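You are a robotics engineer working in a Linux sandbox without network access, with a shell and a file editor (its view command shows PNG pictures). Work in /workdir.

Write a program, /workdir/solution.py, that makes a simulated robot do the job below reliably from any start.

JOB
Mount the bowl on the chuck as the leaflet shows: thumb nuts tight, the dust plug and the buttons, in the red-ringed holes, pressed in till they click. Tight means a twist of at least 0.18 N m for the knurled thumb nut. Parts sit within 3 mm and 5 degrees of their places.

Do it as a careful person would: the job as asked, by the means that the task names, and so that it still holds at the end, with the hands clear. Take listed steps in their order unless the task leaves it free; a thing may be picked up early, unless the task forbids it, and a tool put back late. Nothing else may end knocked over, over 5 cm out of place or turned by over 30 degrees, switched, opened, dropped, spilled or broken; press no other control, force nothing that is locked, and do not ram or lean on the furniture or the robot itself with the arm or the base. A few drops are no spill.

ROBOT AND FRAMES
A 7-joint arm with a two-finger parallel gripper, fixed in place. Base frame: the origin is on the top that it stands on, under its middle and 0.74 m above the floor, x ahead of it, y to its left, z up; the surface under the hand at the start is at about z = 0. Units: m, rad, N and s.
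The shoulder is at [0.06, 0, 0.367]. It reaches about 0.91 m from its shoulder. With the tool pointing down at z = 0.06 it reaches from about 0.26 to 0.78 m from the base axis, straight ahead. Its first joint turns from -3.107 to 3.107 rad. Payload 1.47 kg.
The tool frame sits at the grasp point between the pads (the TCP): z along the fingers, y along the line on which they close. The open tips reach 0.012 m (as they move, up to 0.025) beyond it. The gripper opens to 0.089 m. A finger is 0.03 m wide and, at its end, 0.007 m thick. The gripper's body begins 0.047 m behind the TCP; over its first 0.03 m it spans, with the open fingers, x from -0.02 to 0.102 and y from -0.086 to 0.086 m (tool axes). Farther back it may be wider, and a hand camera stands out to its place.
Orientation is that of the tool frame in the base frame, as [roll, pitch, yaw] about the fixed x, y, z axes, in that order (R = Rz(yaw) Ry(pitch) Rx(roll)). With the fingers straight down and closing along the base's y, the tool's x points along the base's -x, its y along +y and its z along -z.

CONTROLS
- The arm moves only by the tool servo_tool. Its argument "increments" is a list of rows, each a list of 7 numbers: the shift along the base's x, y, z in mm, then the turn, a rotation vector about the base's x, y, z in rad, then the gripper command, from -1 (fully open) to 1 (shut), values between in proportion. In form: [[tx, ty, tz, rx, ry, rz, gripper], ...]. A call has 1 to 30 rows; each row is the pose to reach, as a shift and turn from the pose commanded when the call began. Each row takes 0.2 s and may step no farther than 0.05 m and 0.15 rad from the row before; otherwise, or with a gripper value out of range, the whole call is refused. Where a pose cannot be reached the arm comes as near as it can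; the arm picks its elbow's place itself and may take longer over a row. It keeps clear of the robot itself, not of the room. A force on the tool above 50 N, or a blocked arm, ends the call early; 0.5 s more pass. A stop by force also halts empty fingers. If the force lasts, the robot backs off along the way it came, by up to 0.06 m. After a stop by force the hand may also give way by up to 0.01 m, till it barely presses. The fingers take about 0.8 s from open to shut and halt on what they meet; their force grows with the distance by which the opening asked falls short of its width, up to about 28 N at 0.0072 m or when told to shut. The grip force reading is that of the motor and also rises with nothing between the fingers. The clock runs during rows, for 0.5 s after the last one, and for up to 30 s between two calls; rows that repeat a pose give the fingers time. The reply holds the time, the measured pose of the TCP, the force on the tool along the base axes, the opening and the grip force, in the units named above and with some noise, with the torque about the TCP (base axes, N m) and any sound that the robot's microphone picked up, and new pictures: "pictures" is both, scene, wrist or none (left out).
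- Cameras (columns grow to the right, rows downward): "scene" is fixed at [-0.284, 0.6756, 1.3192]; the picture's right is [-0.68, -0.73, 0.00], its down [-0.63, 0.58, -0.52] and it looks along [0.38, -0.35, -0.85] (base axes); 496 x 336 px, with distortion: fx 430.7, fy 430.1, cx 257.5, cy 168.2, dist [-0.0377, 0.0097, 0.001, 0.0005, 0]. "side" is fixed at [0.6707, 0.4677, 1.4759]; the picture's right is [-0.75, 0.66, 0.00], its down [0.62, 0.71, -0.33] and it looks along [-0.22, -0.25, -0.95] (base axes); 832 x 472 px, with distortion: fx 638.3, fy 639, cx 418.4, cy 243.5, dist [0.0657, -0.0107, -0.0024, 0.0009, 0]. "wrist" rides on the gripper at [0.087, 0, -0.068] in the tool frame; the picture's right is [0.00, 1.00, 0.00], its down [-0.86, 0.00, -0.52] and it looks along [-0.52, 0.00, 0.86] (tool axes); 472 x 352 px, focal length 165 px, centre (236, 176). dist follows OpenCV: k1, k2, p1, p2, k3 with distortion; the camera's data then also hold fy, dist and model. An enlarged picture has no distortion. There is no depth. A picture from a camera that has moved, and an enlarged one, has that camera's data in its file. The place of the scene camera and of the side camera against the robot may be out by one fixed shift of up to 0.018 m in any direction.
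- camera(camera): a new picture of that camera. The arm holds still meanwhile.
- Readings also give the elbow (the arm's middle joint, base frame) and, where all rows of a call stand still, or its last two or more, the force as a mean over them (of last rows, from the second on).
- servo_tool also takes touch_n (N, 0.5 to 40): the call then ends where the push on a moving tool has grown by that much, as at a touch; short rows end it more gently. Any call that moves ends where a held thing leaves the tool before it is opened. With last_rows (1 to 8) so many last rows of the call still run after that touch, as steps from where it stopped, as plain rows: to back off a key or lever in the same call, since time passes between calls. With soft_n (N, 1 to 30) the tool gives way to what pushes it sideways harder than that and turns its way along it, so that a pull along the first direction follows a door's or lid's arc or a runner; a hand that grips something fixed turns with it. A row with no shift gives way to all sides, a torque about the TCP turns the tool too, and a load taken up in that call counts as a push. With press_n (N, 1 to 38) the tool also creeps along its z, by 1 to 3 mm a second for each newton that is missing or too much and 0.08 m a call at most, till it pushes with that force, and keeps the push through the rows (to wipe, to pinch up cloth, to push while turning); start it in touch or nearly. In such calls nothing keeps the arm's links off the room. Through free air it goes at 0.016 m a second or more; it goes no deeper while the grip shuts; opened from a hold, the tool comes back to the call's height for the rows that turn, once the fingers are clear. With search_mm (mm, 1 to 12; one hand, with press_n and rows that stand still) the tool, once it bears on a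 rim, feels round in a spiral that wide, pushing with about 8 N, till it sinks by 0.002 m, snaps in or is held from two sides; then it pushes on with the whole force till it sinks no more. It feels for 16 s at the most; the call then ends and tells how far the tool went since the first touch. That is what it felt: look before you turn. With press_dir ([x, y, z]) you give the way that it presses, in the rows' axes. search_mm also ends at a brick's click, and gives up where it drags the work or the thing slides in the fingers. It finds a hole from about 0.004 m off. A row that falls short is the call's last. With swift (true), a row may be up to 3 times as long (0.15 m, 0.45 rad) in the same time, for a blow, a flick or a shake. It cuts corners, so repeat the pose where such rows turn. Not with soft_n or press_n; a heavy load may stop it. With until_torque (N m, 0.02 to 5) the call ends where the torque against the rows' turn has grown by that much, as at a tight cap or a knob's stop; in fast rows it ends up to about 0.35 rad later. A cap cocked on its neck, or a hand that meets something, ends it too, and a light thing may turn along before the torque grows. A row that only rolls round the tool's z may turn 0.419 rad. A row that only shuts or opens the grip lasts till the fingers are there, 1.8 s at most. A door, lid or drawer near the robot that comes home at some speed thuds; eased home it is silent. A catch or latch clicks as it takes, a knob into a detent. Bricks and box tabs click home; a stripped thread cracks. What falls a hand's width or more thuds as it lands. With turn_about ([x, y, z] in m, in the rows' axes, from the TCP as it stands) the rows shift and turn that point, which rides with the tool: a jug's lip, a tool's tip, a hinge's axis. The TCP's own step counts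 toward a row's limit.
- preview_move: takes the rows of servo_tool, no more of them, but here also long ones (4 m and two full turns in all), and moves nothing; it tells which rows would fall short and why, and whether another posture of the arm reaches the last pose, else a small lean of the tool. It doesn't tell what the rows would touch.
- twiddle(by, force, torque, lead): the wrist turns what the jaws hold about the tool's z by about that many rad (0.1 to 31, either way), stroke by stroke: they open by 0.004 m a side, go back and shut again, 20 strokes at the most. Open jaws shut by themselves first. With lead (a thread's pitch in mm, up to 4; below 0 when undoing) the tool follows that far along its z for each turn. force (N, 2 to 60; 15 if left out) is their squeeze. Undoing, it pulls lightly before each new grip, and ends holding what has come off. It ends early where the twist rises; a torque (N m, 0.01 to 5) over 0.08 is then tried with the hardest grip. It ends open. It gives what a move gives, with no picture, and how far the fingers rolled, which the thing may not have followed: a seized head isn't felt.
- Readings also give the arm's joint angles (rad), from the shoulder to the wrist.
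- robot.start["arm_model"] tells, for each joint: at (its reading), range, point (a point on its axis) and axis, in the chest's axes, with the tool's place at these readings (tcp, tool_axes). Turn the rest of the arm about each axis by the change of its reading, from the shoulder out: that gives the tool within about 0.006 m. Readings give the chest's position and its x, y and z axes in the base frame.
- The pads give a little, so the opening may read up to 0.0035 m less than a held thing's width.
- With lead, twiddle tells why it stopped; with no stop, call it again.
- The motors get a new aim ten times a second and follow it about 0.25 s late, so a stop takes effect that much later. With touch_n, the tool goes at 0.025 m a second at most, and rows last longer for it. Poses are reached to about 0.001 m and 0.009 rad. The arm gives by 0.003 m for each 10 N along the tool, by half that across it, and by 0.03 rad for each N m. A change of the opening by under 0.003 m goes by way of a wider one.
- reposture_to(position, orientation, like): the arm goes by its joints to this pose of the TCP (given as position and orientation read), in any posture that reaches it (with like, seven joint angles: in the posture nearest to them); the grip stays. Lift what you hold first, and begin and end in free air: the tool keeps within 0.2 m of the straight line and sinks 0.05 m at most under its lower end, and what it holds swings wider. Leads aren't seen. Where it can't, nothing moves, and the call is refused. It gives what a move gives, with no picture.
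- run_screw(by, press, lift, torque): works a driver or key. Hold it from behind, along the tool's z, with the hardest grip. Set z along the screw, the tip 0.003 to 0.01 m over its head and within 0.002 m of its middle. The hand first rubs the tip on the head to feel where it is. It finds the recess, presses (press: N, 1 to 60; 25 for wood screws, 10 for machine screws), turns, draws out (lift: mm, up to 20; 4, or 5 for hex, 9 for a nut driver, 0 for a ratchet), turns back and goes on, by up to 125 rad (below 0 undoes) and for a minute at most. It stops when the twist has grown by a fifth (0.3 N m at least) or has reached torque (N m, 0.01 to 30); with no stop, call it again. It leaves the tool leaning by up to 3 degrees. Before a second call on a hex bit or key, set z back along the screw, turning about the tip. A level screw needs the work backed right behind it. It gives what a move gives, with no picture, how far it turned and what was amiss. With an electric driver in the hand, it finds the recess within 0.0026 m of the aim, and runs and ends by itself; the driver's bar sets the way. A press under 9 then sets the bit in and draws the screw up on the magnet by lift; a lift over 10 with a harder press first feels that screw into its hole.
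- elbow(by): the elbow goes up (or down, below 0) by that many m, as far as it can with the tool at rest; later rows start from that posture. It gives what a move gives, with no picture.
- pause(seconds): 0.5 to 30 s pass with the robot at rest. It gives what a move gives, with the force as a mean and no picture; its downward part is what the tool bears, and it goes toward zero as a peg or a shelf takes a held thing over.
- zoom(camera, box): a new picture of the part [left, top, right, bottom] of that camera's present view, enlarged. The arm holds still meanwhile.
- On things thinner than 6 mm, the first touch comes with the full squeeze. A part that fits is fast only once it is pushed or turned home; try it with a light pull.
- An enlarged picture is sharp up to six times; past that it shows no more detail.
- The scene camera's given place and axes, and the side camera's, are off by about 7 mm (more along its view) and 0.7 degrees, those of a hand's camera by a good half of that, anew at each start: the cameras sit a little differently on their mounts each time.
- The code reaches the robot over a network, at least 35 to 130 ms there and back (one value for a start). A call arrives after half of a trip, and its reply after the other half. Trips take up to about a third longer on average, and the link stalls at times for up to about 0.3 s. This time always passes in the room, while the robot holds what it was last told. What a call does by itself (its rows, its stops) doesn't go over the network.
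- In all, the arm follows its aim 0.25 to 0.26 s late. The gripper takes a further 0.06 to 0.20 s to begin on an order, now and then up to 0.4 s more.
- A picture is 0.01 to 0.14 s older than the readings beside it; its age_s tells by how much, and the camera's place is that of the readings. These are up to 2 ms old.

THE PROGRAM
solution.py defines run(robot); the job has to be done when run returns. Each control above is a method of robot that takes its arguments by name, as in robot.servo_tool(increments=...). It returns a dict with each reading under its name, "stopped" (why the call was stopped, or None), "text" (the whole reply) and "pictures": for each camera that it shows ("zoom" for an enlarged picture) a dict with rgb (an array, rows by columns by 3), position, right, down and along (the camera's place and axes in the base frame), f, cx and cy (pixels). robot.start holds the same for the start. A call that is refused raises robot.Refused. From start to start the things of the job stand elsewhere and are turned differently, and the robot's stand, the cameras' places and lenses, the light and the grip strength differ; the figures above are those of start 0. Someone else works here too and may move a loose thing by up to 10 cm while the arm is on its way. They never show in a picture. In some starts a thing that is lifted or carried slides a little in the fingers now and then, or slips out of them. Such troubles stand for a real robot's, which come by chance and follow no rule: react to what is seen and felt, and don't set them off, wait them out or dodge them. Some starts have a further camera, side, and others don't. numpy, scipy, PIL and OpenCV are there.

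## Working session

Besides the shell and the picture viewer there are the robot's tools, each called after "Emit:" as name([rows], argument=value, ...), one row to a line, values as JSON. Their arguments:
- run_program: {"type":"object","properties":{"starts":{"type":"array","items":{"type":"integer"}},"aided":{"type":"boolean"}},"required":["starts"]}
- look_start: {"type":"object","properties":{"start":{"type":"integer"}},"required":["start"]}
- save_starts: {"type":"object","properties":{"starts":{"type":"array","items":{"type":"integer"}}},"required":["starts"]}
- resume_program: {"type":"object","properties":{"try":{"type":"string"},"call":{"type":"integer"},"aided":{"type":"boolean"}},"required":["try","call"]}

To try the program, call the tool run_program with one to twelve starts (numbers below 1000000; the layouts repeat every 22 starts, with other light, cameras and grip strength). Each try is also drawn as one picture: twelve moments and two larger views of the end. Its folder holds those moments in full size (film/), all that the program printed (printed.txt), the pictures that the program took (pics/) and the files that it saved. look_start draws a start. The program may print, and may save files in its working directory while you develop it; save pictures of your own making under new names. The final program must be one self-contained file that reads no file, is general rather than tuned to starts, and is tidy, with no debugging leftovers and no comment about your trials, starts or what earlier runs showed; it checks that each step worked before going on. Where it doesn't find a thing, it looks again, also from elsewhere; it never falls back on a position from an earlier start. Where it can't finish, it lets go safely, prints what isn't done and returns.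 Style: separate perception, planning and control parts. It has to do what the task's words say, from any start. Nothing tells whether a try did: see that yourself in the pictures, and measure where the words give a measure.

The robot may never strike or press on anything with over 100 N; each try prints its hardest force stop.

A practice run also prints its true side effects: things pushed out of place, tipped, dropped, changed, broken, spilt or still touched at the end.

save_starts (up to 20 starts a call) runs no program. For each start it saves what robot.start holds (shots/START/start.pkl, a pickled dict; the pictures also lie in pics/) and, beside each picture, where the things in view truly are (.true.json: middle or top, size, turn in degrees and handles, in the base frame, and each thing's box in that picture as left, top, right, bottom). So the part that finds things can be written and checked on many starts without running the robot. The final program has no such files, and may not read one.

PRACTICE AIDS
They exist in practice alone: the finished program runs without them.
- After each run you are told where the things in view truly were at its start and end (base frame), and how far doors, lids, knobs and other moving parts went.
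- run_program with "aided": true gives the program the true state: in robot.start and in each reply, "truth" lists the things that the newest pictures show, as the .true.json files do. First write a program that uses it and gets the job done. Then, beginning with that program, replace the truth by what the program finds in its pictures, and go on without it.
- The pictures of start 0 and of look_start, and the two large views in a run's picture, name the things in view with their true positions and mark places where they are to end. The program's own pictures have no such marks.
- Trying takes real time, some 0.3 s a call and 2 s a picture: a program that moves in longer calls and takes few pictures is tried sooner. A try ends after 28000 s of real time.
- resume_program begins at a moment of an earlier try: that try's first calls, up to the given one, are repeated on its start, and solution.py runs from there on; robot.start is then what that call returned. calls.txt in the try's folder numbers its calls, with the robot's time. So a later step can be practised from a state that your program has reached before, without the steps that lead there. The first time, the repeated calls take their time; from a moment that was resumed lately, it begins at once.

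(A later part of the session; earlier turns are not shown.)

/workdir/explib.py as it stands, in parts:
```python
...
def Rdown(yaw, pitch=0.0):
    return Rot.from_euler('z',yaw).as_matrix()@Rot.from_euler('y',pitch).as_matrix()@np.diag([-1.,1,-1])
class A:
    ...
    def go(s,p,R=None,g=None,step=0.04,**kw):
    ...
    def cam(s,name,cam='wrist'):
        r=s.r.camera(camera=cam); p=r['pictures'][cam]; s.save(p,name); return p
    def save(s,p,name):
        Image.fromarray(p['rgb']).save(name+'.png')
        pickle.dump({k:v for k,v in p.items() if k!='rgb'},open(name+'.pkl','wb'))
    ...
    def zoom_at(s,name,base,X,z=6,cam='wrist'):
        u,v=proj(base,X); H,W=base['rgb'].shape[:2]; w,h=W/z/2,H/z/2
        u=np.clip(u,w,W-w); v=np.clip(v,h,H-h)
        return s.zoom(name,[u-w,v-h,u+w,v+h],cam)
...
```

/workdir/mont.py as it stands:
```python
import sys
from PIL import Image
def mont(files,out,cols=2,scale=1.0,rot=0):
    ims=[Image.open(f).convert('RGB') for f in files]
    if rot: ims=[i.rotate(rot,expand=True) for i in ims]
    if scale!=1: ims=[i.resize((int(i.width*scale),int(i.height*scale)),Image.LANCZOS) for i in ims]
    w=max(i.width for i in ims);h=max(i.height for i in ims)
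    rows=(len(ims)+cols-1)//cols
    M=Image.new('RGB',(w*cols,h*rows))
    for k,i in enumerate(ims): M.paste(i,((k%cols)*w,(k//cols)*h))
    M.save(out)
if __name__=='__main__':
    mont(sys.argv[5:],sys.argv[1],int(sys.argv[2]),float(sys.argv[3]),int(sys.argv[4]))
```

Emit:
run_program(starts=[0])

```text
start 0: the program ran to its end; ended at 53 s after 63 calls; force stops 0; side effects: none; picture: runs/005_start0/film.png
truly, at the start (base frame, m): bowl jaw middle [0.204, 0.254, 0.005], turned -17.0 degrees; bowl jaw middle [0.185, 0.52, 0.005], turned 105.0 degrees; bowl jaw middle [0.435, 0.308, 0.005], turned 25.0 degrees; bowl jaw middle [0.383, 0.496, 0.005], turned 95.0 degrees; upturned cherry bowl middle [0.497, -0.313, 0.035], turned -35.0 degrees; red dust plug middle [-0.014, -0.23, 0.02], turned 70.0 degrees; knurled thumb nut middle [0.478, 0.127, 0.009], turned -75.0 degrees; rubber button middle [0.337, -0.069, 0.015], turned -163.0 degrees; rubber button middle [0.506, 0.011, 0.015], turned -42.0 degrees; knurled thumb nut middle [0.53, 0.07, 0.009], turned -31.0 degrees; rubber button middle [0.205, -0.433, 0.015], turned 33.0 degrees; knurled thumb nut middle [0.491, -0.064, 0.009], turned -159.0 degrees; rubber button middle [0.145, -0.051, 0.015], turned 46.0 degrees; rubber button middle [0.407, -0.122, 0.015], turned -85.0 degrees; knurled thumb nut middle [0.557, 0.006, 0.009], turned 42.0 degrees; rubber button middle [0.159, -0.22, 0.015], turned -168.0 degrees
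truly, at the end (base frame, m): bowl jaw middle [0.204, 0.254, 0.005], turned -17.0 degrees; bowl jaw middle [0.185, 0.52, 0.005], turned 105.0 degrees; bowl jaw middle [0.435, 0.308, 0.005], turned 25.0 degrees; bowl jaw middle [0.383, 0.496, 0.005], turned 95.0 degrees; upturned cherry bowl middle [0.497, -0.313, 0.035], turned -35.0 degrees; red dust plug middle [-0.014, -0.23, 0.02], turned 70.0 degrees; knurled thumb nut middle [0.478, 0.127, 0.009], turned -75.0 degrees; rubber button middle [0.337, -0.069, 0.015], turned -163.0 degrees; rubber button middle [0.506, 0.011, 0.015], turned -42.0 degrees; knurled thumb nut middle [0.53, 0.07, 0.009], turned -31.0 degrees; rubber button middle [0.205, -0.433, 0.015], turned 33.0 degrees; knurled thumb nut middle [0.491, -0.064, 0.009], turned -159.0 degrees; rubber button middle [0.145, -0.051, 0.015], turned 46.0 degrees; rubber button middle [0.407, -0.122, 0.015], turned -85.0 degrees; knurled thumb nut middle [0.557, 0.006, 0.009], turned 42.0 degrees; rubber button middle [0.159, -0.22, 0.015], turned -168.0 degrees
[0.3581, 0.0635, 0.1981] [-3.141, 0.003, -3.14]
[0.2675, 0.0653, 0.1502] [-3.14, 0.005, 3.142]
[0.3464, 0.0911, 0.2002] [3.136, 0.002, -2.14]
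[0.3028, 0.1065, 0.1594] [-3.14, 0.003, 2.142]
```

```bash
cd /workdir; d=runs/005_start0; python3 mont.py tmp/m.png 4 1 180 $d/p{0,1,2,3,4,5,6,7}.png; python3 mont.py tmp/m2.png 4 1 180 $d/c{0,1,2,3}.png $d/cz{0,1,2,3}.png;  python3 mont.py tmp/m3.png 4 1 180 $d/{jaw,nut,but,bowl}z{0,1}.png
```

```text
(no output)
```

View /workdir/tmp/m.png

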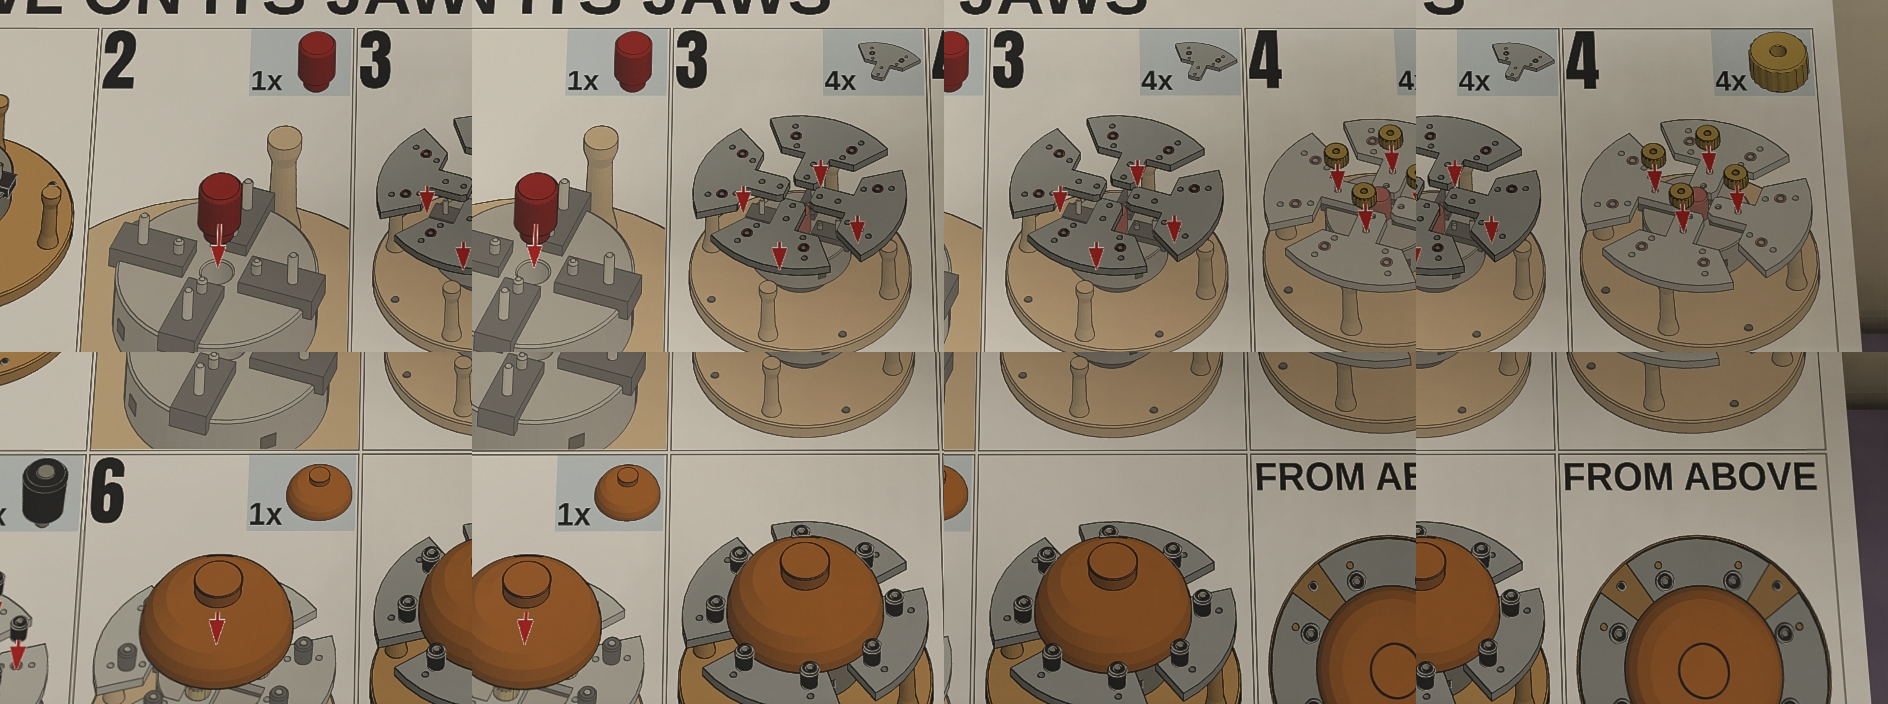

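View /workdir/tmp/m2.png

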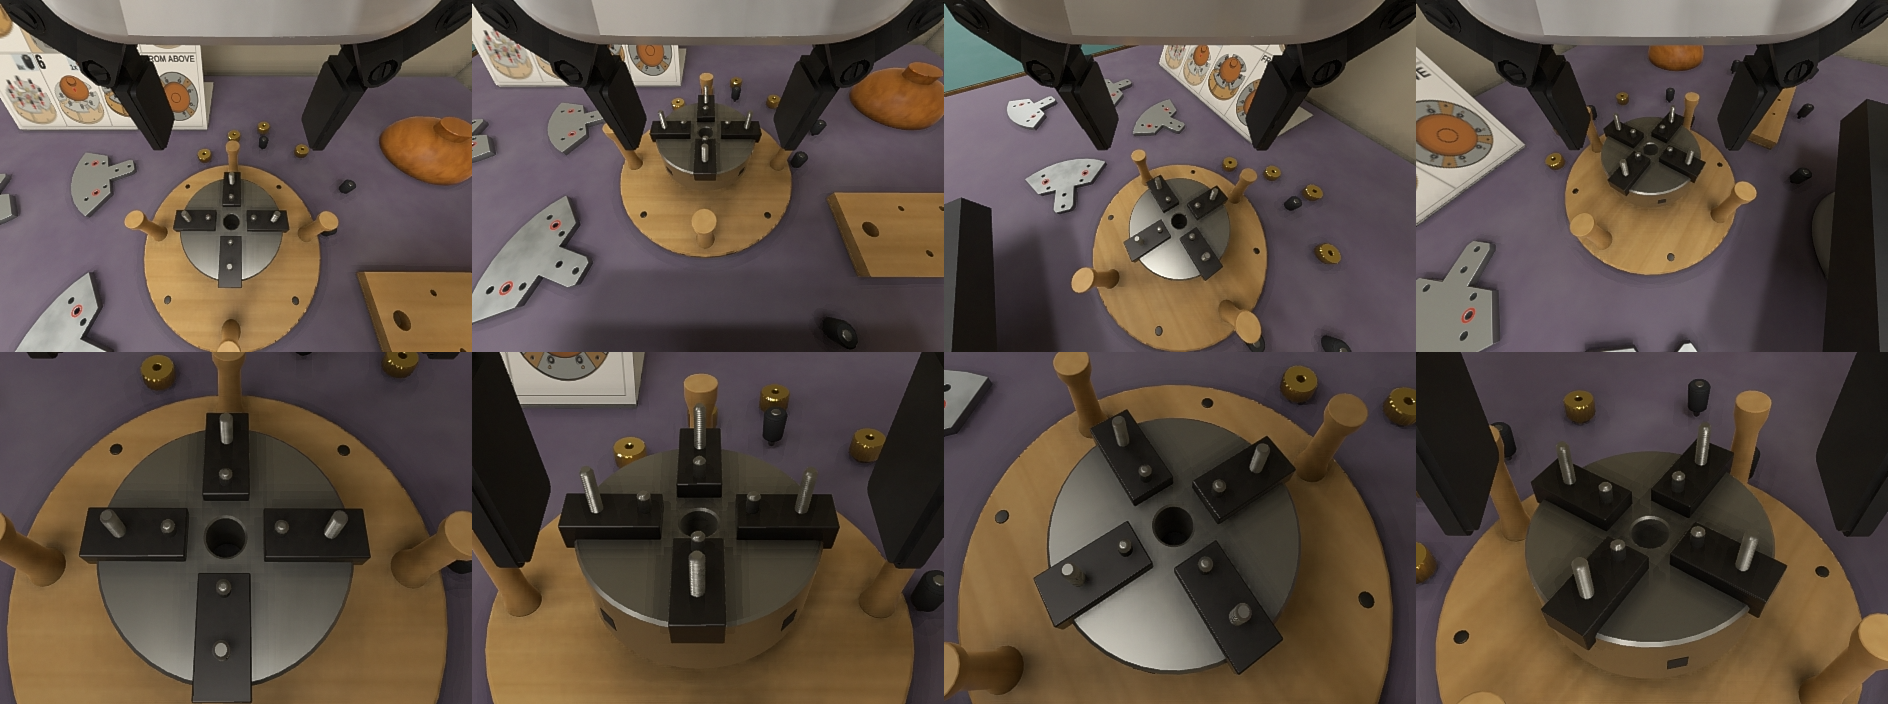

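View /workdir/tmp/m3.png

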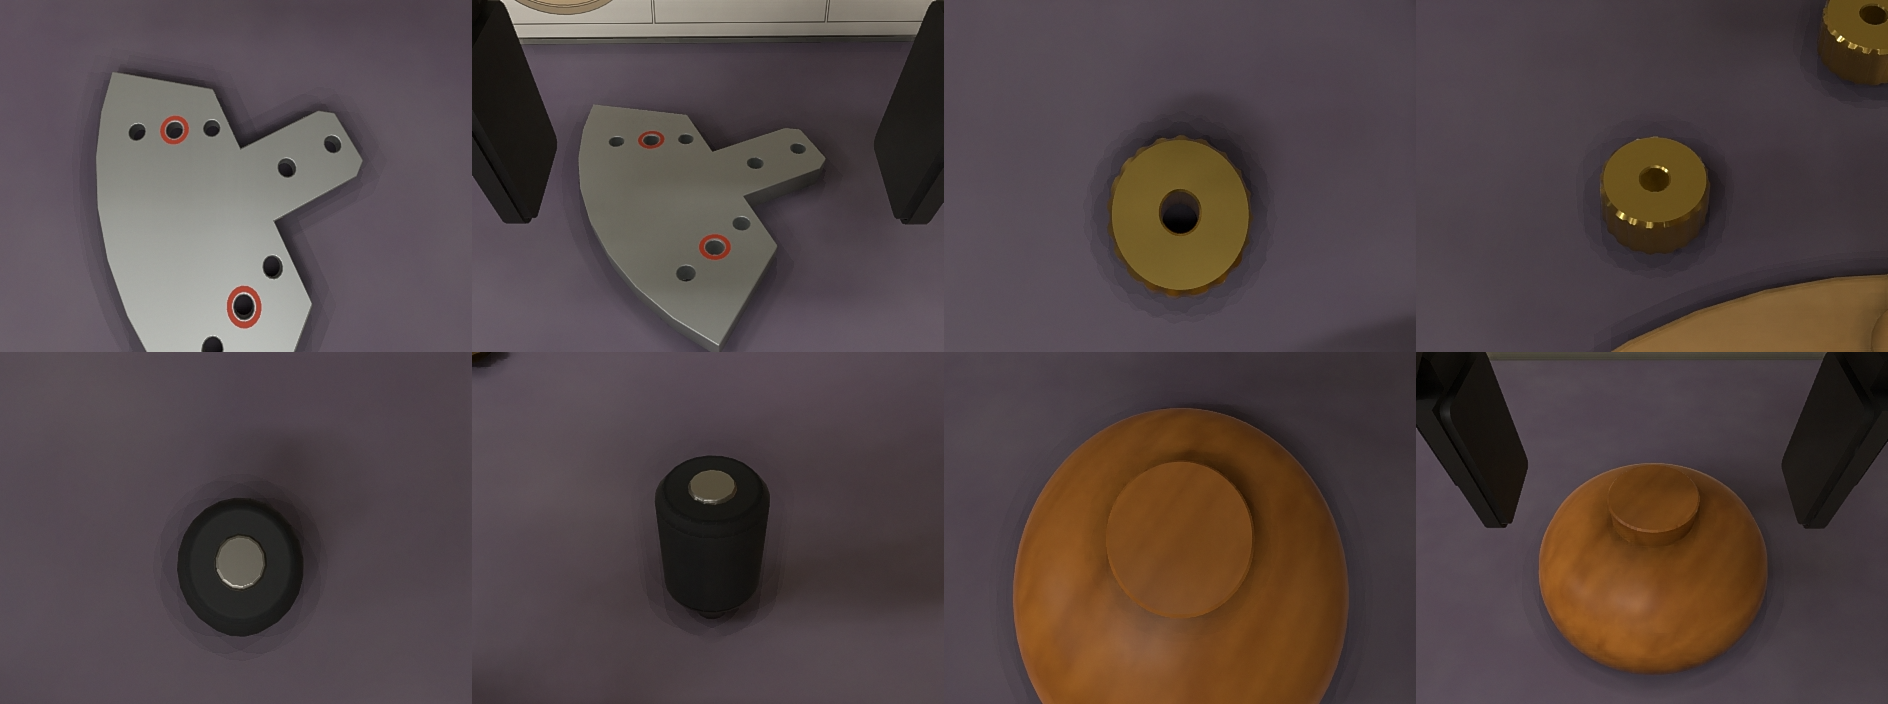

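```bash
cd /workdir; cat > lay.py <<'EOF'
import json,glob,pickle,numpy as np
def things(s):
    T=[]
    for f in glob.glob(f'shots/{s}/pics/*.true.json'):
        for t in json.load(open(f))['things']:
            if not any(u['name']==t['name'] and u['centre']==t['centre'] for u in T): T.append(t)
    return T
if __name__=='__main__':
  for s in range(20):
    T=things(s); st=pickle.load(open(f'shots/{s}/start.pkl','rb'))
    print(s,list(st['pictures']),st['position'],st['chest position'],np.round(st['arm_model']['point'][0],3), {k:v['rgb'].shape[:2] for k,v in st['pictures'].items()}, 'fw',st['pictures']['wrist']['f'])
    names=sorted(set(t['name'] for t in T))
    for n in names:
        L=[t for t in T if t['name']==n]
        print('    ',n,len(L),set(tuple(t['size']) for t in L),set(t['tilt'] for t in L),set(t['foot_top_z'][0] for t in L),' '.join('(%.2f,%.2f r%.2f)'%(t['centre'][0],t['centre'][1],np.hypot(t['centre'][0]-.06,t['centre'][1])) for t in L))
EOF
python3 lay.py
```

```text
0 ['scene', 'wrist', 'side'] [0.4473, 0.1192, 0.3131] [0.0, 0.0001, 0.3668] [0.06 0.   0.  ] {'scene': (336, 496), 'wrist': (352, 472), 'side': (472, 832)} fw 164.7
     bowl jaw 4 {(0.143, 0.106, 0.01)} {0} {0.0} (0.20,0.25 r0.29) (0.18,0.52 r0.53) (0.43,0.31 r0.49) (0.38,0.50 r0.59)
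     knurled thumb nut 4 {(0.026, 0.026, 0.018)} {0} {0.0} (0.48,0.13 r0.44) (0.53,0.07 r0.48) (0.49,-0.06 r0.44) (0.56,0.01 r0.50)
     red dust plug 1 {(0.025, 0.025, 0.04)} {0} {0.0} (-0.01,-0.23 r0.24)
     rubber button 6 {(0.019, 0.019, 0.029)} {0} {0.0} (0.34,-0.07 r0.29) (0.51,0.01 r0.45) (0.20,-0.43 r0.46) (0.14,-0.05 r0.10) (0.41,-0.12 r0.37) (0.16,-0.22 r0.24)
     upturned cherry bowl 1 {(0.156, 0.156, 0.07)} {0} {0.0} (0.50,-0.31 r0.54)
1 ['scene', 'wrist', 'side'] [0.5019, 0.0157, 0.3492] [0.0002, -0.0, 0.3671] [0.06 0.   0.  ] {'scene': (336, 496), 'wrist': (352, 472), 'side': (472, 832)} fw 164.7
     bowl jaw 4 {(0.143, 0.106, 0.01)} {0} {0.0} (0.22,0.17 r0.23) (0.33,0.39 r0.48) (0.44,0.16 r0.41) (0.49,0.36 r0.56)
     knurled thumb nut 4 {(0.026, 0.026, 0.018)} {0} {0.0} (0.62,-0.31 r0.64) (0.46,-0.01 r0.40) (0.35,-0.57 r0.64) (0.58,-0.21 r0.56)
     red dust plug 1 {(0.025, 0.025, 0.04)} {0} {0.0} (0.40,-0.20 r0.39)
     rubber button 6 {(0.019, 0.019, 0.029)} {0} {0.0} (0.46,-0.15 r0.43) (0.09,-0.51 r0.51) (0.07,-0.32 r0.32) (0.30,-0.33 r0.41) (0.51,-0.21 r0.49) (0.55,-0.28 r0.57)
     upturned cherry bowl 1 {(0.156, 0.156, 0.07)} {0} {0.0} (0.43,-0.34 r0.51)
2 ['scene', 'wrist', 'side'] [0.2889, -0.2827, 0.3861] [-0.0001, -0.0001, 0.3673] [0.06 0.   0.  ] {'scene': (336, 496), 'wrist': (352, 472), 'side': (472, 832)} fw 164.7
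     bowl jaw 4 {(0.143, 0.106, 0.01)} {0} {0.0} (0.23,0.09 r0.19) (0.21,0.27 r0.31) (0.39,0.08 r0.34) (0.40,0.31 r0.46)
     knurled thumb nut 4 {(0.026, 0.026, 0.018)} {0} {0.0} (0.42,-0.09 r0.37) (0.46,-0.37 r0.55) (0.52,-0.36 r0.58) (0.58,-0.42 r0.67)
     red dust plug 1 {(0.025, 0.025, 0.04)} {0} {0.0} (0.39,-0.27 r0.42)
     rubber button 6 {(0.019, 0.019, 0.029)} {0, 180} {0.0} (0.26,-0.47 r0.51) (0.19,-0.33 r0.35) (0.38,-0.34 r0.46) (0.21,-0.66 r0.68) (0.37,-0.40 r0.51) (0.03,-0.46 r0.46)
     upturned cherry bowl 1 {(0.156, 0.156, 0.07)} {0} {0.0} (0.39,-0.52 r0.61)
3 ['scene', 'wrist', 'side'] [0.4127, -0.2095, 0.378] [0.0001, 0.0, 0.3672] [0.06 0.   0.  ] {'scene': (336, 496), 'wrist': (352, 472), 'side': (472, 832)} fw 164.7
     bowl jaw 4 {(0.143, 0.106, 0.01)} {0} {0.0} (0.12,0.27 r0.27) (0.16,0.49 r0.50) (0.40,0.34 r0.48) (0.46,0.57 r0.69)
     knurled thumb nut 4 {(0.026, 0.026, 0.018)} {0} {0.0} (0.35,-0.27 r0.40) (0.54,-0.01 r0.48) (0.41,-0.27 r0.44) (0.61,-0.16 r0.58)
     peg board 1 {(0.256, 0.096, 0.018)} {0} {0.0} (0.23,-0.23 r0.29)
     red dust plug 1 {(0.025, 0.025, 0.04)} {0} {0.0} (0.40,-0.13 r0.36)
     rubber button 5 {(0.019, 0.019, 0.029)} {0} {0.0} (0.33,-0.36 r0.45) (0.29,-0.42 r0.48) (0.49,-0.14 r0.46) (0.49,0.06 r0.43) (0.37,-0.36 r0.48)
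     upturned cherry bowl 1 {(0.156, 0.156, 0.07)} {0} {0.0} (0.54,-0.32 r0.57)
4 ['scene', 'wrist', 'side'] [0.4584, -0.0633, 0.3168] [0.0001, 0.0001, 0.3669] [0.06 0.   0.  ] {'scene': (336, 496), 'wrist': (352, 472), 'side': (472, 832)} fw 164.7
     bowl jaw 4 {(0.143, 0.106, 0.01)} {0} {0.0} (0.19,0.22 r0.26) (0.08,0.43 r0.43) (0.41,0.26 r0.43) (0.36,0.44 r0.53)
     knurled thumb nut 4 {(0.026, 0.026, 0.018)} {0} {0.0} (0.64,-0.23 r0.62) (0.49,-0.03 r0.43) (0.49,0.04 r0.43) (0.53,0.14 r0.49)
     red dust plug 1 {(0.025, 0.025, 0.04)} {0} {0.0} (0.20,-0.41 r0.44)
     rubber button 6 {(0.019, 0.019, 0.029)} {0, 87} {0.0, -0.005} (0.35,-0.13 r0.32) (0.05,-0.25 r0.25) (0.15,-0.09 r0.12) (0.36,-0.08 r0.31) (0.27,-0.40 r0.45) (0.44,-0.02 r0.38)
     upturned cherry bowl 1 {(0.156, 0.156, 0.07)} {0} {0.0} (0.42,-0.27 r0.45)
5 ['scene', 'wrist', 'side'] [0.4593, 0.0583, 0.2872] [0.0, -0.0, 0.367] [0.06 0.   0.  ] {'scene': (336, 496), 'wrist': (352, 472), 'side': (472, 832)} fw 164.7
     bowl jaw 4 {(0.143, 0.106, 0.01)} {0} {0.0} (0.24,0.14 r0.23) (0.10,0.38 r0.38) (0.45,0.14 r0.42) (0.38,0.38 r0.50)
     knurled thumb nut 4 {(0.026, 0.026, 0.018)} {0} {0.0} (0.51,-0.14 r0.47) (0.37,-0.49 r0.58) (0.45,-0.14 r0.42) (0.55,-0.19 r0.53)
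     red dust plug 1 {(0.025, 0.025, 0.04)} {0} {0.0} (0.11,-0.40 r0.41)
     rubber button 6 {(0.019, 0.019, 0.029)} {0, 87} {0.0, -0.005, -0.003} (0.49,-0.21 r0.47) (0.23,-0.53 r0.56) (0.50,-0.08 r0.45) (0.44,-0.19 r0.42) (0.31,-0.31 r0.40) (0.28,-0.16 r0.27)
     upturned cherry bowl 1 {(0.156, 0.156, 0.07)} {0} {0.0} (0.42,-0.37 r0.52)
6 ['scene', 'wrist', 'side'] [0.4617, 0.0313, 0.2994] [-0.0, -0.0, 0.3671] [0.06 0.   0.  ] {'scene': (336, 496), 'wrist': (352, 472), 'side': (472, 832)} fw 164.7
     bowl jaw 4 {(0.143, 0.106, 0.01)} {0} {0.0} (0.16,0.30 r0.32) (0.18,0.54 r0.55) (0.39,0.38 r0.50) (0.38,0.57 r0.66)
     knurled thumb nut 4 {(0.026, 0.026, 0.018)} {0} {0.0} (0.15,0.03 r0.10) (0.46,0.23 r0.46) (0.42,0.05 r0.36) (0.64,0.02 r0.58)
     red dust plug 1 {(0.025, 0.025, 0.04)} {0} {0.0} (0.51,0.26 r0.52)
     rubber button 6 {(0.019, 0.019, 0.029)} {0, 180} {0.0} (0.07,-0.26 r0.26) (0.53,-0.00 r0.47) (0.35,-0.03 r0.29) (0.31,-0.30 r0.39) (0.36,-0.31 r0.43) (0.53,-0.18 r0.51)
     upturned cherry bowl 1 {(0.156, 0.156, 0.07)} {0} {0.0} (0.41,-0.17 r0.39)
7 ['scene', 'wrist', 'side'] [0.4629, -0.012, 0.3189] [-0.0001, -0.0001, 0.367] [0.06 0.   0.  ] {'scene': (336, 496), 'wrist': (352, 472), 'side': (472, 832)} fw 164.7
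     bowl jaw 4 {(0.143, 0.106, 0.01)} {0} {0.0} (0.18,0.31 r0.33) (0.16,0.50 r0.51) (0.36,0.36 r0.47) (0.46,0.55 r0.68)
     knurled thumb nut 4 {(0.026, 0.026, 0.018)} {0} {0.0} (0.45,0.17 r0.43) (0.47,-0.07 r0.41) (0.39,0.23 r0.40) (0.55,0.01 r0.49)
     red dust plug 1 {(0.025, 0.025, 0.04)} {90} {-0.002} (0.22,-0.06 r0.17)
     rubber button 6 {(0.019, 0.019, 0.029)} {0} {0.0} (0.07,-0.31 r0.31) (0.40,-0.28 r0.44) (0.43,-0.18 r0.42) (0.21,-0.01 r0.15) (0.14,-0.23 r0.25) (0.36,-0.11 r0.32)
     upturned cherry bowl 1 {(0.156, 0.156, 0.07)} {0} {0.0} (0.56,-0.33 r0.60)
8 ['scene', 'wrist', 'side'] [0.4536, -0.2052, 0.3197] [0.0, 0.0001, 0.367] [0.06 0.   0.  ] {'scene': (336, 496), 'wrist': (352, 472), 'side': (472, 832)} fw 164.7
     bowl jaw 4 {(0.143, 0.106, 0.01)} {0} {0.0} (0.28,0.15 r0.27) (0.21,0.42 r0.45) (0.47,0.14 r0.43) (0.42,0.34 r0.50)
     knurled thumb nut 4 {(0.026, 0.026, 0.018)} {0} {0.0} (0.48,-0.14 r0.44) (0.33,-0.47 r0.54) (0.64,-0.28 r0.64) (0.55,-0.09 r0.50)
     red dust plug 1 {(0.025, 0.025, 0.04)} {0} {0.0} (0.23,-0.55 r0.57)
     rubber button 6 {(0.019, 0.019, 0.029)} {0, 180} {0.0} (0.25,-0.23 r0.30) (0.35,-0.22 r0.36) (0.59,-0.23 r0.58) (0.10,-0.19 r0.20) (0.59,-0.33 r0.63) (0.06,-0.45 r0.45)
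     upturned cherry bowl 1 {(0.156, 0.156, 0.07)} {0} {0.0} (0.47,-0.49 r0.64)
9 ['scene', 'wrist', 'side'] [0.4573, -0.0729, 0.3736] [-0.0001, -0.0, 0.3671] [0.06 0.   0.  ] {'scene': (336, 496), 'wrist': (352, 472), 'side': (472, 832)} fw 164.7
     bowl jaw 4 {(0.143, 0.106, 0.01)} {0} {0.0} (0.25,0.17 r0.25) (0.18,0.32 r0.34) (0.44,0.12 r0.40) (0.44,0.30 r0.49)
     knurled thumb nut 4 {(0.026, 0.026, 0.018)} {0} {0.0} (0.14,-0.41 r0.41) (0.52,-0.08 r0.47) (0.50,-0.39 r0.58) (0.59,-0.22 r0.58)
     red dust plug 1 {(0.025, 0.025, 0.04)} {0} {0.0} (0.51,-0.18 r0.49)
     rubber button 6 {(0.019, 0.019, 0.029)} {0, 87} {0.0, -0.005} (0.02,-0.48 r0.48) (0.20,-0.58 r0.60) (0.13,-0.55 r0.56) (0.13,-0.23 r0.24) (0.56,-0.29 r0.58) (0.32,-0.22 r0.34)
     upturned cherry bowl 1 {(0.156, 0.156, 0.07)} {0} {0.0} (0.52,-0.52 r0.70)
10 ['scene', 'wrist', 'side'] [0.4041, 0.23, 0.384] [0.0002, -0.0, 0.3669] [0.06 0.   0.  ] {'scene': (336, 496), 'wrist': (352, 472), 'side': (472, 832)} fw 164.7
     bowl jaw 4 {(0.143, 0.106, 0.01)} {0} {0.0} (0.01,0.29 r0.29) (-0.24,0.18 r0.35) (0.00,0.48 r0.48) (-0.24,0.44 r0.53)
     knurled thumb nut 4 {(0.026, 0.026, 0.018)} {0} {0.0} (0.38,0.41 r0.52) (0.28,0.53 r0.58) (0.35,0.61 r0.68) (0.32,0.47 r0.53)
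     red dust plug 1 {(0.025, 0.025, 0.04)} {0} {0.0} (0.43,0.06 r0.37)
     rubber button 6 {(0.019, 0.019, 0.029)} {0, 180} {0.0} (0.49,0.09 r0.44) (0.35,0.45 r0.54) (0.60,0.15 r0.56) (0.39,0.31 r0.45) (0.50,0.35 r0.56) (0.33,0.53 r0.59)
     upturned cherry bowl 1 {(0.156, 0.156, 0.07)} {0} {0.0} (0.53,0.51 r0.69)
11 ['scene', 'wrist', 'side'] [0.4021, 0.086, 0.3712] [-0.0002, 0.0001, 0.367] [0.06 0.   0.  ] {'scene': (336, 496), 'wrist': (352, 472), 'side': (472, 832)} fw 164.7
     bowl jaw 4 {(0.143, 0.106, 0.01)} {0} {0.0} (0.01,0.32 r0.32) (-0.13,0.41 r0.45) (0.16,0.41 r0.43) (0.01,0.57 r0.58)
     knurled thumb nut 4 {(0.026, 0.026, 0.018)} {0} {0.0} (0.41,0.18 r0.40) (0.48,0.29 r0.51) (0.51,-0.00 r0.45) (0.62,-0.08 r0.56)
     red dust plug 1 {(0.025, 0.025, 0.04)} {0} {0.0} (0.39,0.26 r0.42)
     rubber button 6 {(0.019, 0.019, 0.029)} {0} {0.0} (0.58,-0.24 r0.57) (0.49,0.18 r0.47) (0.38,-0.20 r0.38) (0.55,-0.17 r0.52) (0.15,-0.05 r0.10) (0.52,-0.27 r0.53)
     upturned cherry bowl 1 {(0.156, 0.156, 0.07)} {0} {0.0} (0.65,0.12 r0.60)
12 ['scene', 'wrist', 'side'] [0.4697, 0.254, 0.3904] [0.0002, -0.0001, 0.367] [0.06 0.   0.  ] {'scene': (336, 496), 'wrist': (352, 472), 'side': (472, 832)} fw 164.7
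     bowl jaw 3 {(0.143, 0.106, 0.01)} {0} {0.0} (0.08,0.28 r0.28) (0.20,0.46 r0.48) (0.08,0.61 r0.61)
     knurled thumb nut 4 {(0.026, 0.026, 0.018)} {0} {0.0} (0.21,0.08 r0.17) (0.48,0.16 r0.45) (0.37,0.08 r0.32) (0.52,0.07 r0.47)
     red dust plug 1 {(0.025, 0.025, 0.04)} {0} {0.0} (0.36,-0.19 r0.36)
     rubber button 7 {(0.019, 0.019, 0.029)} {0, 87} {0.0, -0.005} (0.16,0.02 r0.10) (0.59,-0.21 r0.57) (0.42,0.03 r0.36) (0.31,0.05 r0.26) (0.47,0.32 r0.52) (0.51,-0.23 r0.50) (0.39,0.26 r0.42)
     upturned cherry bowl 1 {(0.156, 0.156, 0.07)} {0} {0.0} (0.66,-0.03 r0.60)
13 ['scene', 'wrist', 'side'] [0.4483, 0.1145, 0.2938] [0.0001, 0.0002, 0.367] [0.06 0.   0.  ] {'scene': (336, 496), 'wrist': (352, 472), 'side': (472, 832)} fw 164.7
     bowl jaw 4 {(0.143, 0.106, 0.01)} {0} {0.0} (0.19,0.21 r0.25) (0.21,0.52 r0.54) (0.39,0.31 r0.45) (0.42,0.53 r0.64)
     knurled thumb nut 4 {(0.026, 0.026, 0.018)} {0} {0.0} (0.42,-0.07 r0.37) (0.47,0.00 r0.41) (0.53,0.05 r0.47) (0.46,0.12 r0.42)
     red dust plug 1 {(0.025, 0.025, 0.04)} {0} {0.0} (0.44,-0.12 r0.40)
     rubber button 6 {(0.019, 0.019, 0.029)} {0, 180} {0.0} (0.27,-0.12 r0.24) (0.22,-0.39 r0.42) (0.38,-0.17 r0.36) (0.16,-0.38 r0.39) (0.46,-0.19 r0.44) (0.26,-0.23 r0.31)
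     upturned cherry bowl 1 {(0.156, 0.156, 0.07)} {0} {0.0} (0.51,-0.34 r0.56)
14 ['scene', 'wrist', 'side'] [0.1732, 0.4561, 0.3621] [-0.0001, -0.0001, 0.3668] [0.06 0.   0.  ] {'scene': (336, 496), 'wrist': (352, 472), 'side': (472, 832)} fw 164.7
     bowl jaw 4 {(0.143, 0.106, 0.01)} {0} {0.0} (0.22,0.12 r0.20) (0.07,0.27 r0.27) (0.19,0.46 r0.48) (-0.03,0.47 r0.48)
     knurled thumb nut 4 {(0.026, 0.026, 0.018)} {0} {0.0} (0.65,0.37 r0.70) (0.37,0.62 r0.69) (0.48,0.56 r0.71) (0.41,0.45 r0.57)
     red dust plug 1 {(0.025, 0.025, 0.04)} {0} {0.0} (0.45,0.63 r0.74)
     rubber button 6 {(0.019, 0.019, 0.029)} {0} {0.0} (0.62,0.03 r0.56) (0.84,0.20 r0.81) (0.53,0.39 r0.61) (0.58,0.04 r0.52) (0.61,-0.02 r0.55) (0.55,0.11 r0.50)
     upturned cherry bowl 1 {(0.156, 0.156, 0.07)} {0} {0.0} (0.70,0.55 r0.84)
15 ['scene', 'wrist', 'side'] [0.455, 0.0847, 0.2988] [-0.0001, -0.0, 0.3669] [0.06 0.   0.  ] {'scene': (336, 496), 'wrist': (352, 472), 'side': (472, 832)} fw 164.7
     bowl jaw 4 {(0.143, 0.106, 0.01)} {0} {0.0} (0.29,0.18 r0.29) (0.25,0.46 r0.50) (0.47,0.16 r0.44) (0.45,0.43 r0.58)
     knurled thumb nut 4 {(0.026, 0.026, 0.018)} {0} {0.0} (0.53,-0.15 r0.49) (0.36,-0.40 r0.50) (0.42,-0.38 r0.52) (0.56,-0.10 r0.51)
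     red dust plug 1 {(0.025, 0.025, 0.04)} {0} {0.0} (0.36,-0.52 r0.60)
     rubber button 6 {(0.019, 0.019, 0.029)} {0} {0.0} (0.27,-0.52 r0.56) (0.45,-0.17 r0.43) (0.36,-0.16 r0.34) (0.41,-0.32 r0.47) (0.46,0.01 r0.40) (0.48,-0.06 r0.42)
     upturned cherry bowl 1 {(0.156, 0.156, 0.07)} {0} {0.0} (0.57,-0.40 r0.65)
16 ['scene', 'wrist', 'side'] [0.4588, -0.0618, 0.332] [0.0, -0.0001, 0.3669] [0.06 0.   0.  ] {'scene': (336, 496), 'wrist': (352, 472), 'side': (472, 832)} fw 164.7
     bowl jaw 4 {(0.143, 0.106, 0.01)} {0} {0.0} (0.24,0.18 r0.26) (0.14,0.37 r0.38) (0.41,0.17 r0.39) (0.39,0.38 r0.50)
     knurled thumb nut 4 {(0.026, 0.026, 0.018)} {0} {0.0} (0.07,-0.26 r0.26) (0.51,-0.13 r0.47) (0.57,-0.30 r0.60) (0.42,0.03 r0.36)
     red dust plug 1 {(0.025, 0.025, 0.04)} {0} {0.0} (0.50,-0.07 r0.44)
     rubber button 6 {(0.019, 0.019, 0.029)} {0} {0.0} (0.26,-0.19 r0.28) (0.28,-0.49 r0.54) (0.00,-0.36 r0.37) (0.22,-0.54 r0.56) (0.08,-0.45 r0.45) (0.13,-0.14 r0.16)
     upturned cherry bowl 1 {(0.156, 0.156, 0.07)} {0} {0.0} (0.38,-0.33 r0.46)
17 ['scene', 'wrist', 'side'] [0.4392, 0.0952, 0.3326] [-0.0001, 0.0, 0.367] [0.06 0.   0.  ] {'scene': (336, 496), 'wrist': (352, 472), 'side': (472, 832)} fw 164.7
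     bowl jaw 4 {(0.143, 0.106, 0.01)} {0} {0.0} (0.24,0.14 r0.23) (0.20,0.41 r0.43) (0.43,0.17 r0.41) (0.45,0.42 r0.57)
     knurled thumb nut 4 {(0.026, 0.026, 0.018)} {0} {0.0} (0.51,-0.05 r0.46) (0.44,-0.15 r0.41) (0.50,0.02 r0.44) (0.34,-0.41 r0.50)
     red dust plug 1 {(0.025, 0.025, 0.04)} {0} {0.0} (0.07,-0.25 r0.25)
     rubber button 6 {(0.019, 0.019, 0.029)} {0} {0.0} (0.25,-0.14 r0.24) (0.17,-0.32 r0.34) (0.10,-0.39 r0.39) (0.47,-0.11 r0.43) (0.56,-0.25 r0.56) (0.41,-0.23 r0.42)
     upturned cherry bowl 1 {(0.156, 0.156, 0.07)} {0} {0.0} (0.50,-0.36 r0.57)
18 ['scene', 'wrist', 'side'] [0.1487, -0.3508, 0.3112] [0.0002, -0.0003, 0.367] [0.06 0.   0.  ] {'scene': (336, 496), 'wrist': (352, 472), 'side': (472, 832)} fw 164.7
     bowl jaw 4 {(0.143, 0.106, 0.01)} {0} {0.0} (0.21,0.12 r0.19) (0.11,0.35 r0.35) (0.39,0.14 r0.36) (0.32,0.39 r0.47)
     knurled thumb nut 4 {(0.026, 0.026, 0.018)} {0} {0.0} (0.46,-0.12 r0.41) (0.56,-0.27 r0.57) (0.49,-0.24 r0.50) (0.32,-0.23 r0.35)
     red dust plug 1 {(0.025, 0.025, 0.04)} {0} {0.0} (0.41,-0.31 r0.47)
     rubber button 6 {(0.019, 0.019, 0.029)} {0} {0.0} (0.07,-0.48 r0.48) (0.06,-0.24 r0.24) (0.46,-0.33 r0.52) (0.37,-0.36 r0.47) (0.26,-0.60 r0.64) (0.28,-0.36 r0.42)
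     upturned cherry bowl 1 {(0.156, 0.156, 0.07)} {0} {0.0} (0.47,-0.51 r0.65)
19 ['scene', 'wrist', 'side'] [0.4526, -0.256, 0.3946] [-0.0, 0.0001, 0.3671] [0.06 0.   0.  ] {'scene': (336, 496), 'wrist': (352, 472), 'side': (472, 832)} fw 164.7
     bowl jaw 4 {(0.143, 0.106, 0.01)} {0} {0.0} (0.19,0.26 r0.29) (0.14,0.50 r0.51) (0.45,0.31 r0.49) (0.37,0.53 r0.61)
     knurled thumb nut 4 {(0.026, 0.026, 0.018)} {0} {0.0} (0.36,-0.12 r0.32) (0.53,0.09 r0.47) (0.54,0.04 r0.48) (0.33,-0.23 r0.35)
     red dust plug 1 {(0.025, 0.025, 0.04)} {0} {0.0} (0.50,-0.09 r0.45)
     rubber button 6 {(0.019, 0.019, 0.029)} {0} {0.0} (0.45,-0.10 r0.40) (0.35,-0.32 r0.43) (0.35,-0.27 r0.40) (0.08,-0.28 r0.28) (0.43,-0.03 r0.37) (0.37,-0.17 r0.35)
     upturned cherry bowl 1 {(0.156, 0.156, 0.07)} {0} {0.0} (0.53,-0.24 r0.53)
```

```bash
cd /workdir; python3 mont.py tmp/m.png 4 1 0 shots/{0,1,2,3,4,5,6,7,8,9,10,11,12,13,14,15,16,17,18,19}/pics/000_scene.png
```

```text
(no output)
```

View /workdir/tmp/m.png

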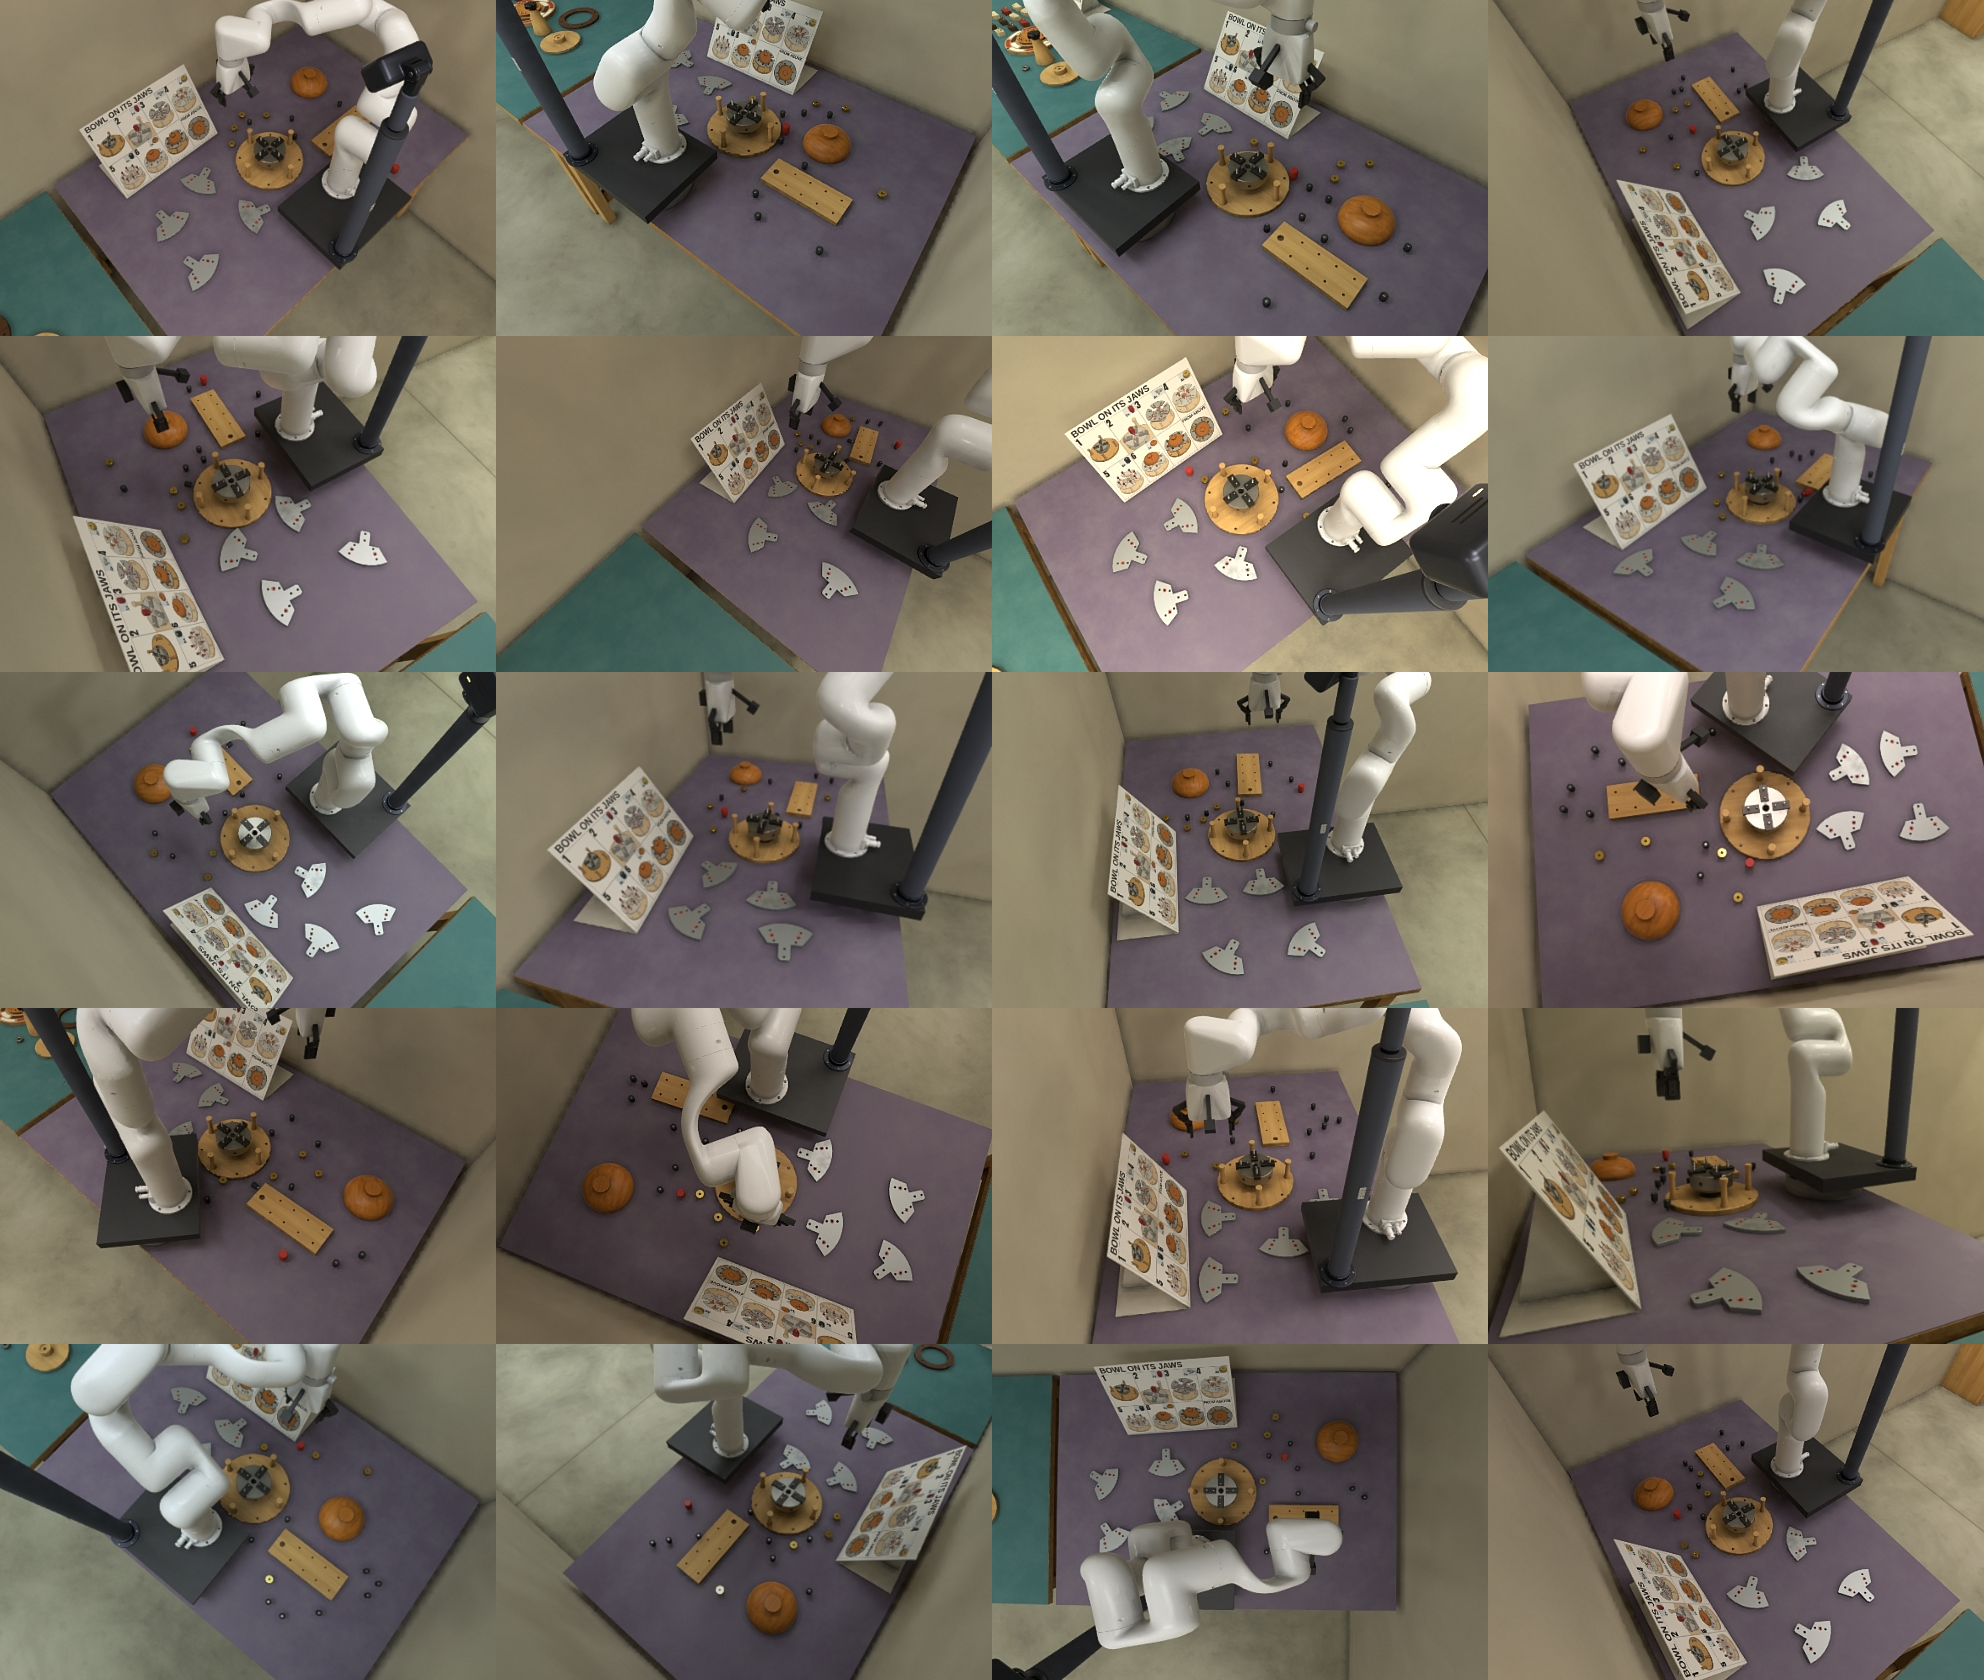

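```bash
cd /workdir; cat > exp1.py <<'EOF'
def run(robot):
    a=A(robot)
    def prev(p,R):
        w=Rot.from_matrix(R@a.R.T).as_rotvec(); d=(np.array(p)-a.p)*1000
        r=robot.preview_move(increments=[[*map(float,d),*map(float,w),-1]])
        return r
    C=np.array([0.318,0.066,0.07])
    r=robot.reposture_to(position=[0.40,0.066,0.25],orientation=[np.pi,0,np.pi],like=[0.19,-0.3,0,0.9,0,1.2,0.19])
    print(r['text']); a.p=np.array([0.40,0.066,0.25]); a.R=Rdown(0)
    r=prev([0.145,-0.051,0.02],Rdown(0)); print(r)
    r=prev([0.145,-0.051,0.03],Rdown(np.pi-0.5,-0.8)); print(r['text'])
    r=prev([0.145,-0.051,0.03],Rdown(-0.5,0.8)); print(r['text'])
    r=prev([0.30,-0.051,0.03],Rdown(0,0.)); print(r['text'])
    k=0
    for yaw,dx,z,pitch in [(0,0.03,0.2,0),(0.8,0.03,0.22,0),(1.6,0.0,0.18,0),(2.4,0.05,0.25,0),(1.6,0.06,0.22,0.4),(0,0.08,0.2,0.5),(-0.8,0.03,0.22,0),(-1.6,0.0,0.18,0),(-2.4,0.05,0.25,0),(-1.6,-0.12,0.14,-0.6),(-1.6,-0.10,0.18,-0.3)]:
        p=C+np.array([np.cos(yaw)*dx,np.sin(yaw)*dx,0]); p[2]=z
        r=a.go(p,Rdown(yaw,pitch)); print(r['position'],r['orientation'],r['joint angles'])
        r=robot.camera(camera='wrist'); b=r['pictures']['wrist']; a.save(b,'c%d'%k)
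        z=a.zoom_at('cz%d'%k,b,C-[0,0,0.02],1.8); k+=1
        pickle.dump({k_:v for k_,v in r.items() if k_!='pictures'},open('cr%d.pkl'%(k-1),'wb'))
    print(r.keys())
    a.go([0.3,0.2,0.25],Rdown(0))
    X=np.array((0.383,0.496,0.005))
    for k,(yaw,dx,z) in enumerate([(0,0.06,0.1),(1.0,0.06,0.13),(2.0,0.03,0.1)]):
        p=X+np.array([np.cos(yaw)*dx,np.sin(yaw)*dx,0]); p[2]=z
        r=a.go(p,Rdown(yaw))
        b=a.cam('j%d'%k); a.zoom_at('jz%d'%k,b,X,1.8)
    a.go([0.3,0.3,0.25],Rdown(0.5))
EOF
cat explib.py exp1.py > solution.py
```

```text
(no output)
```

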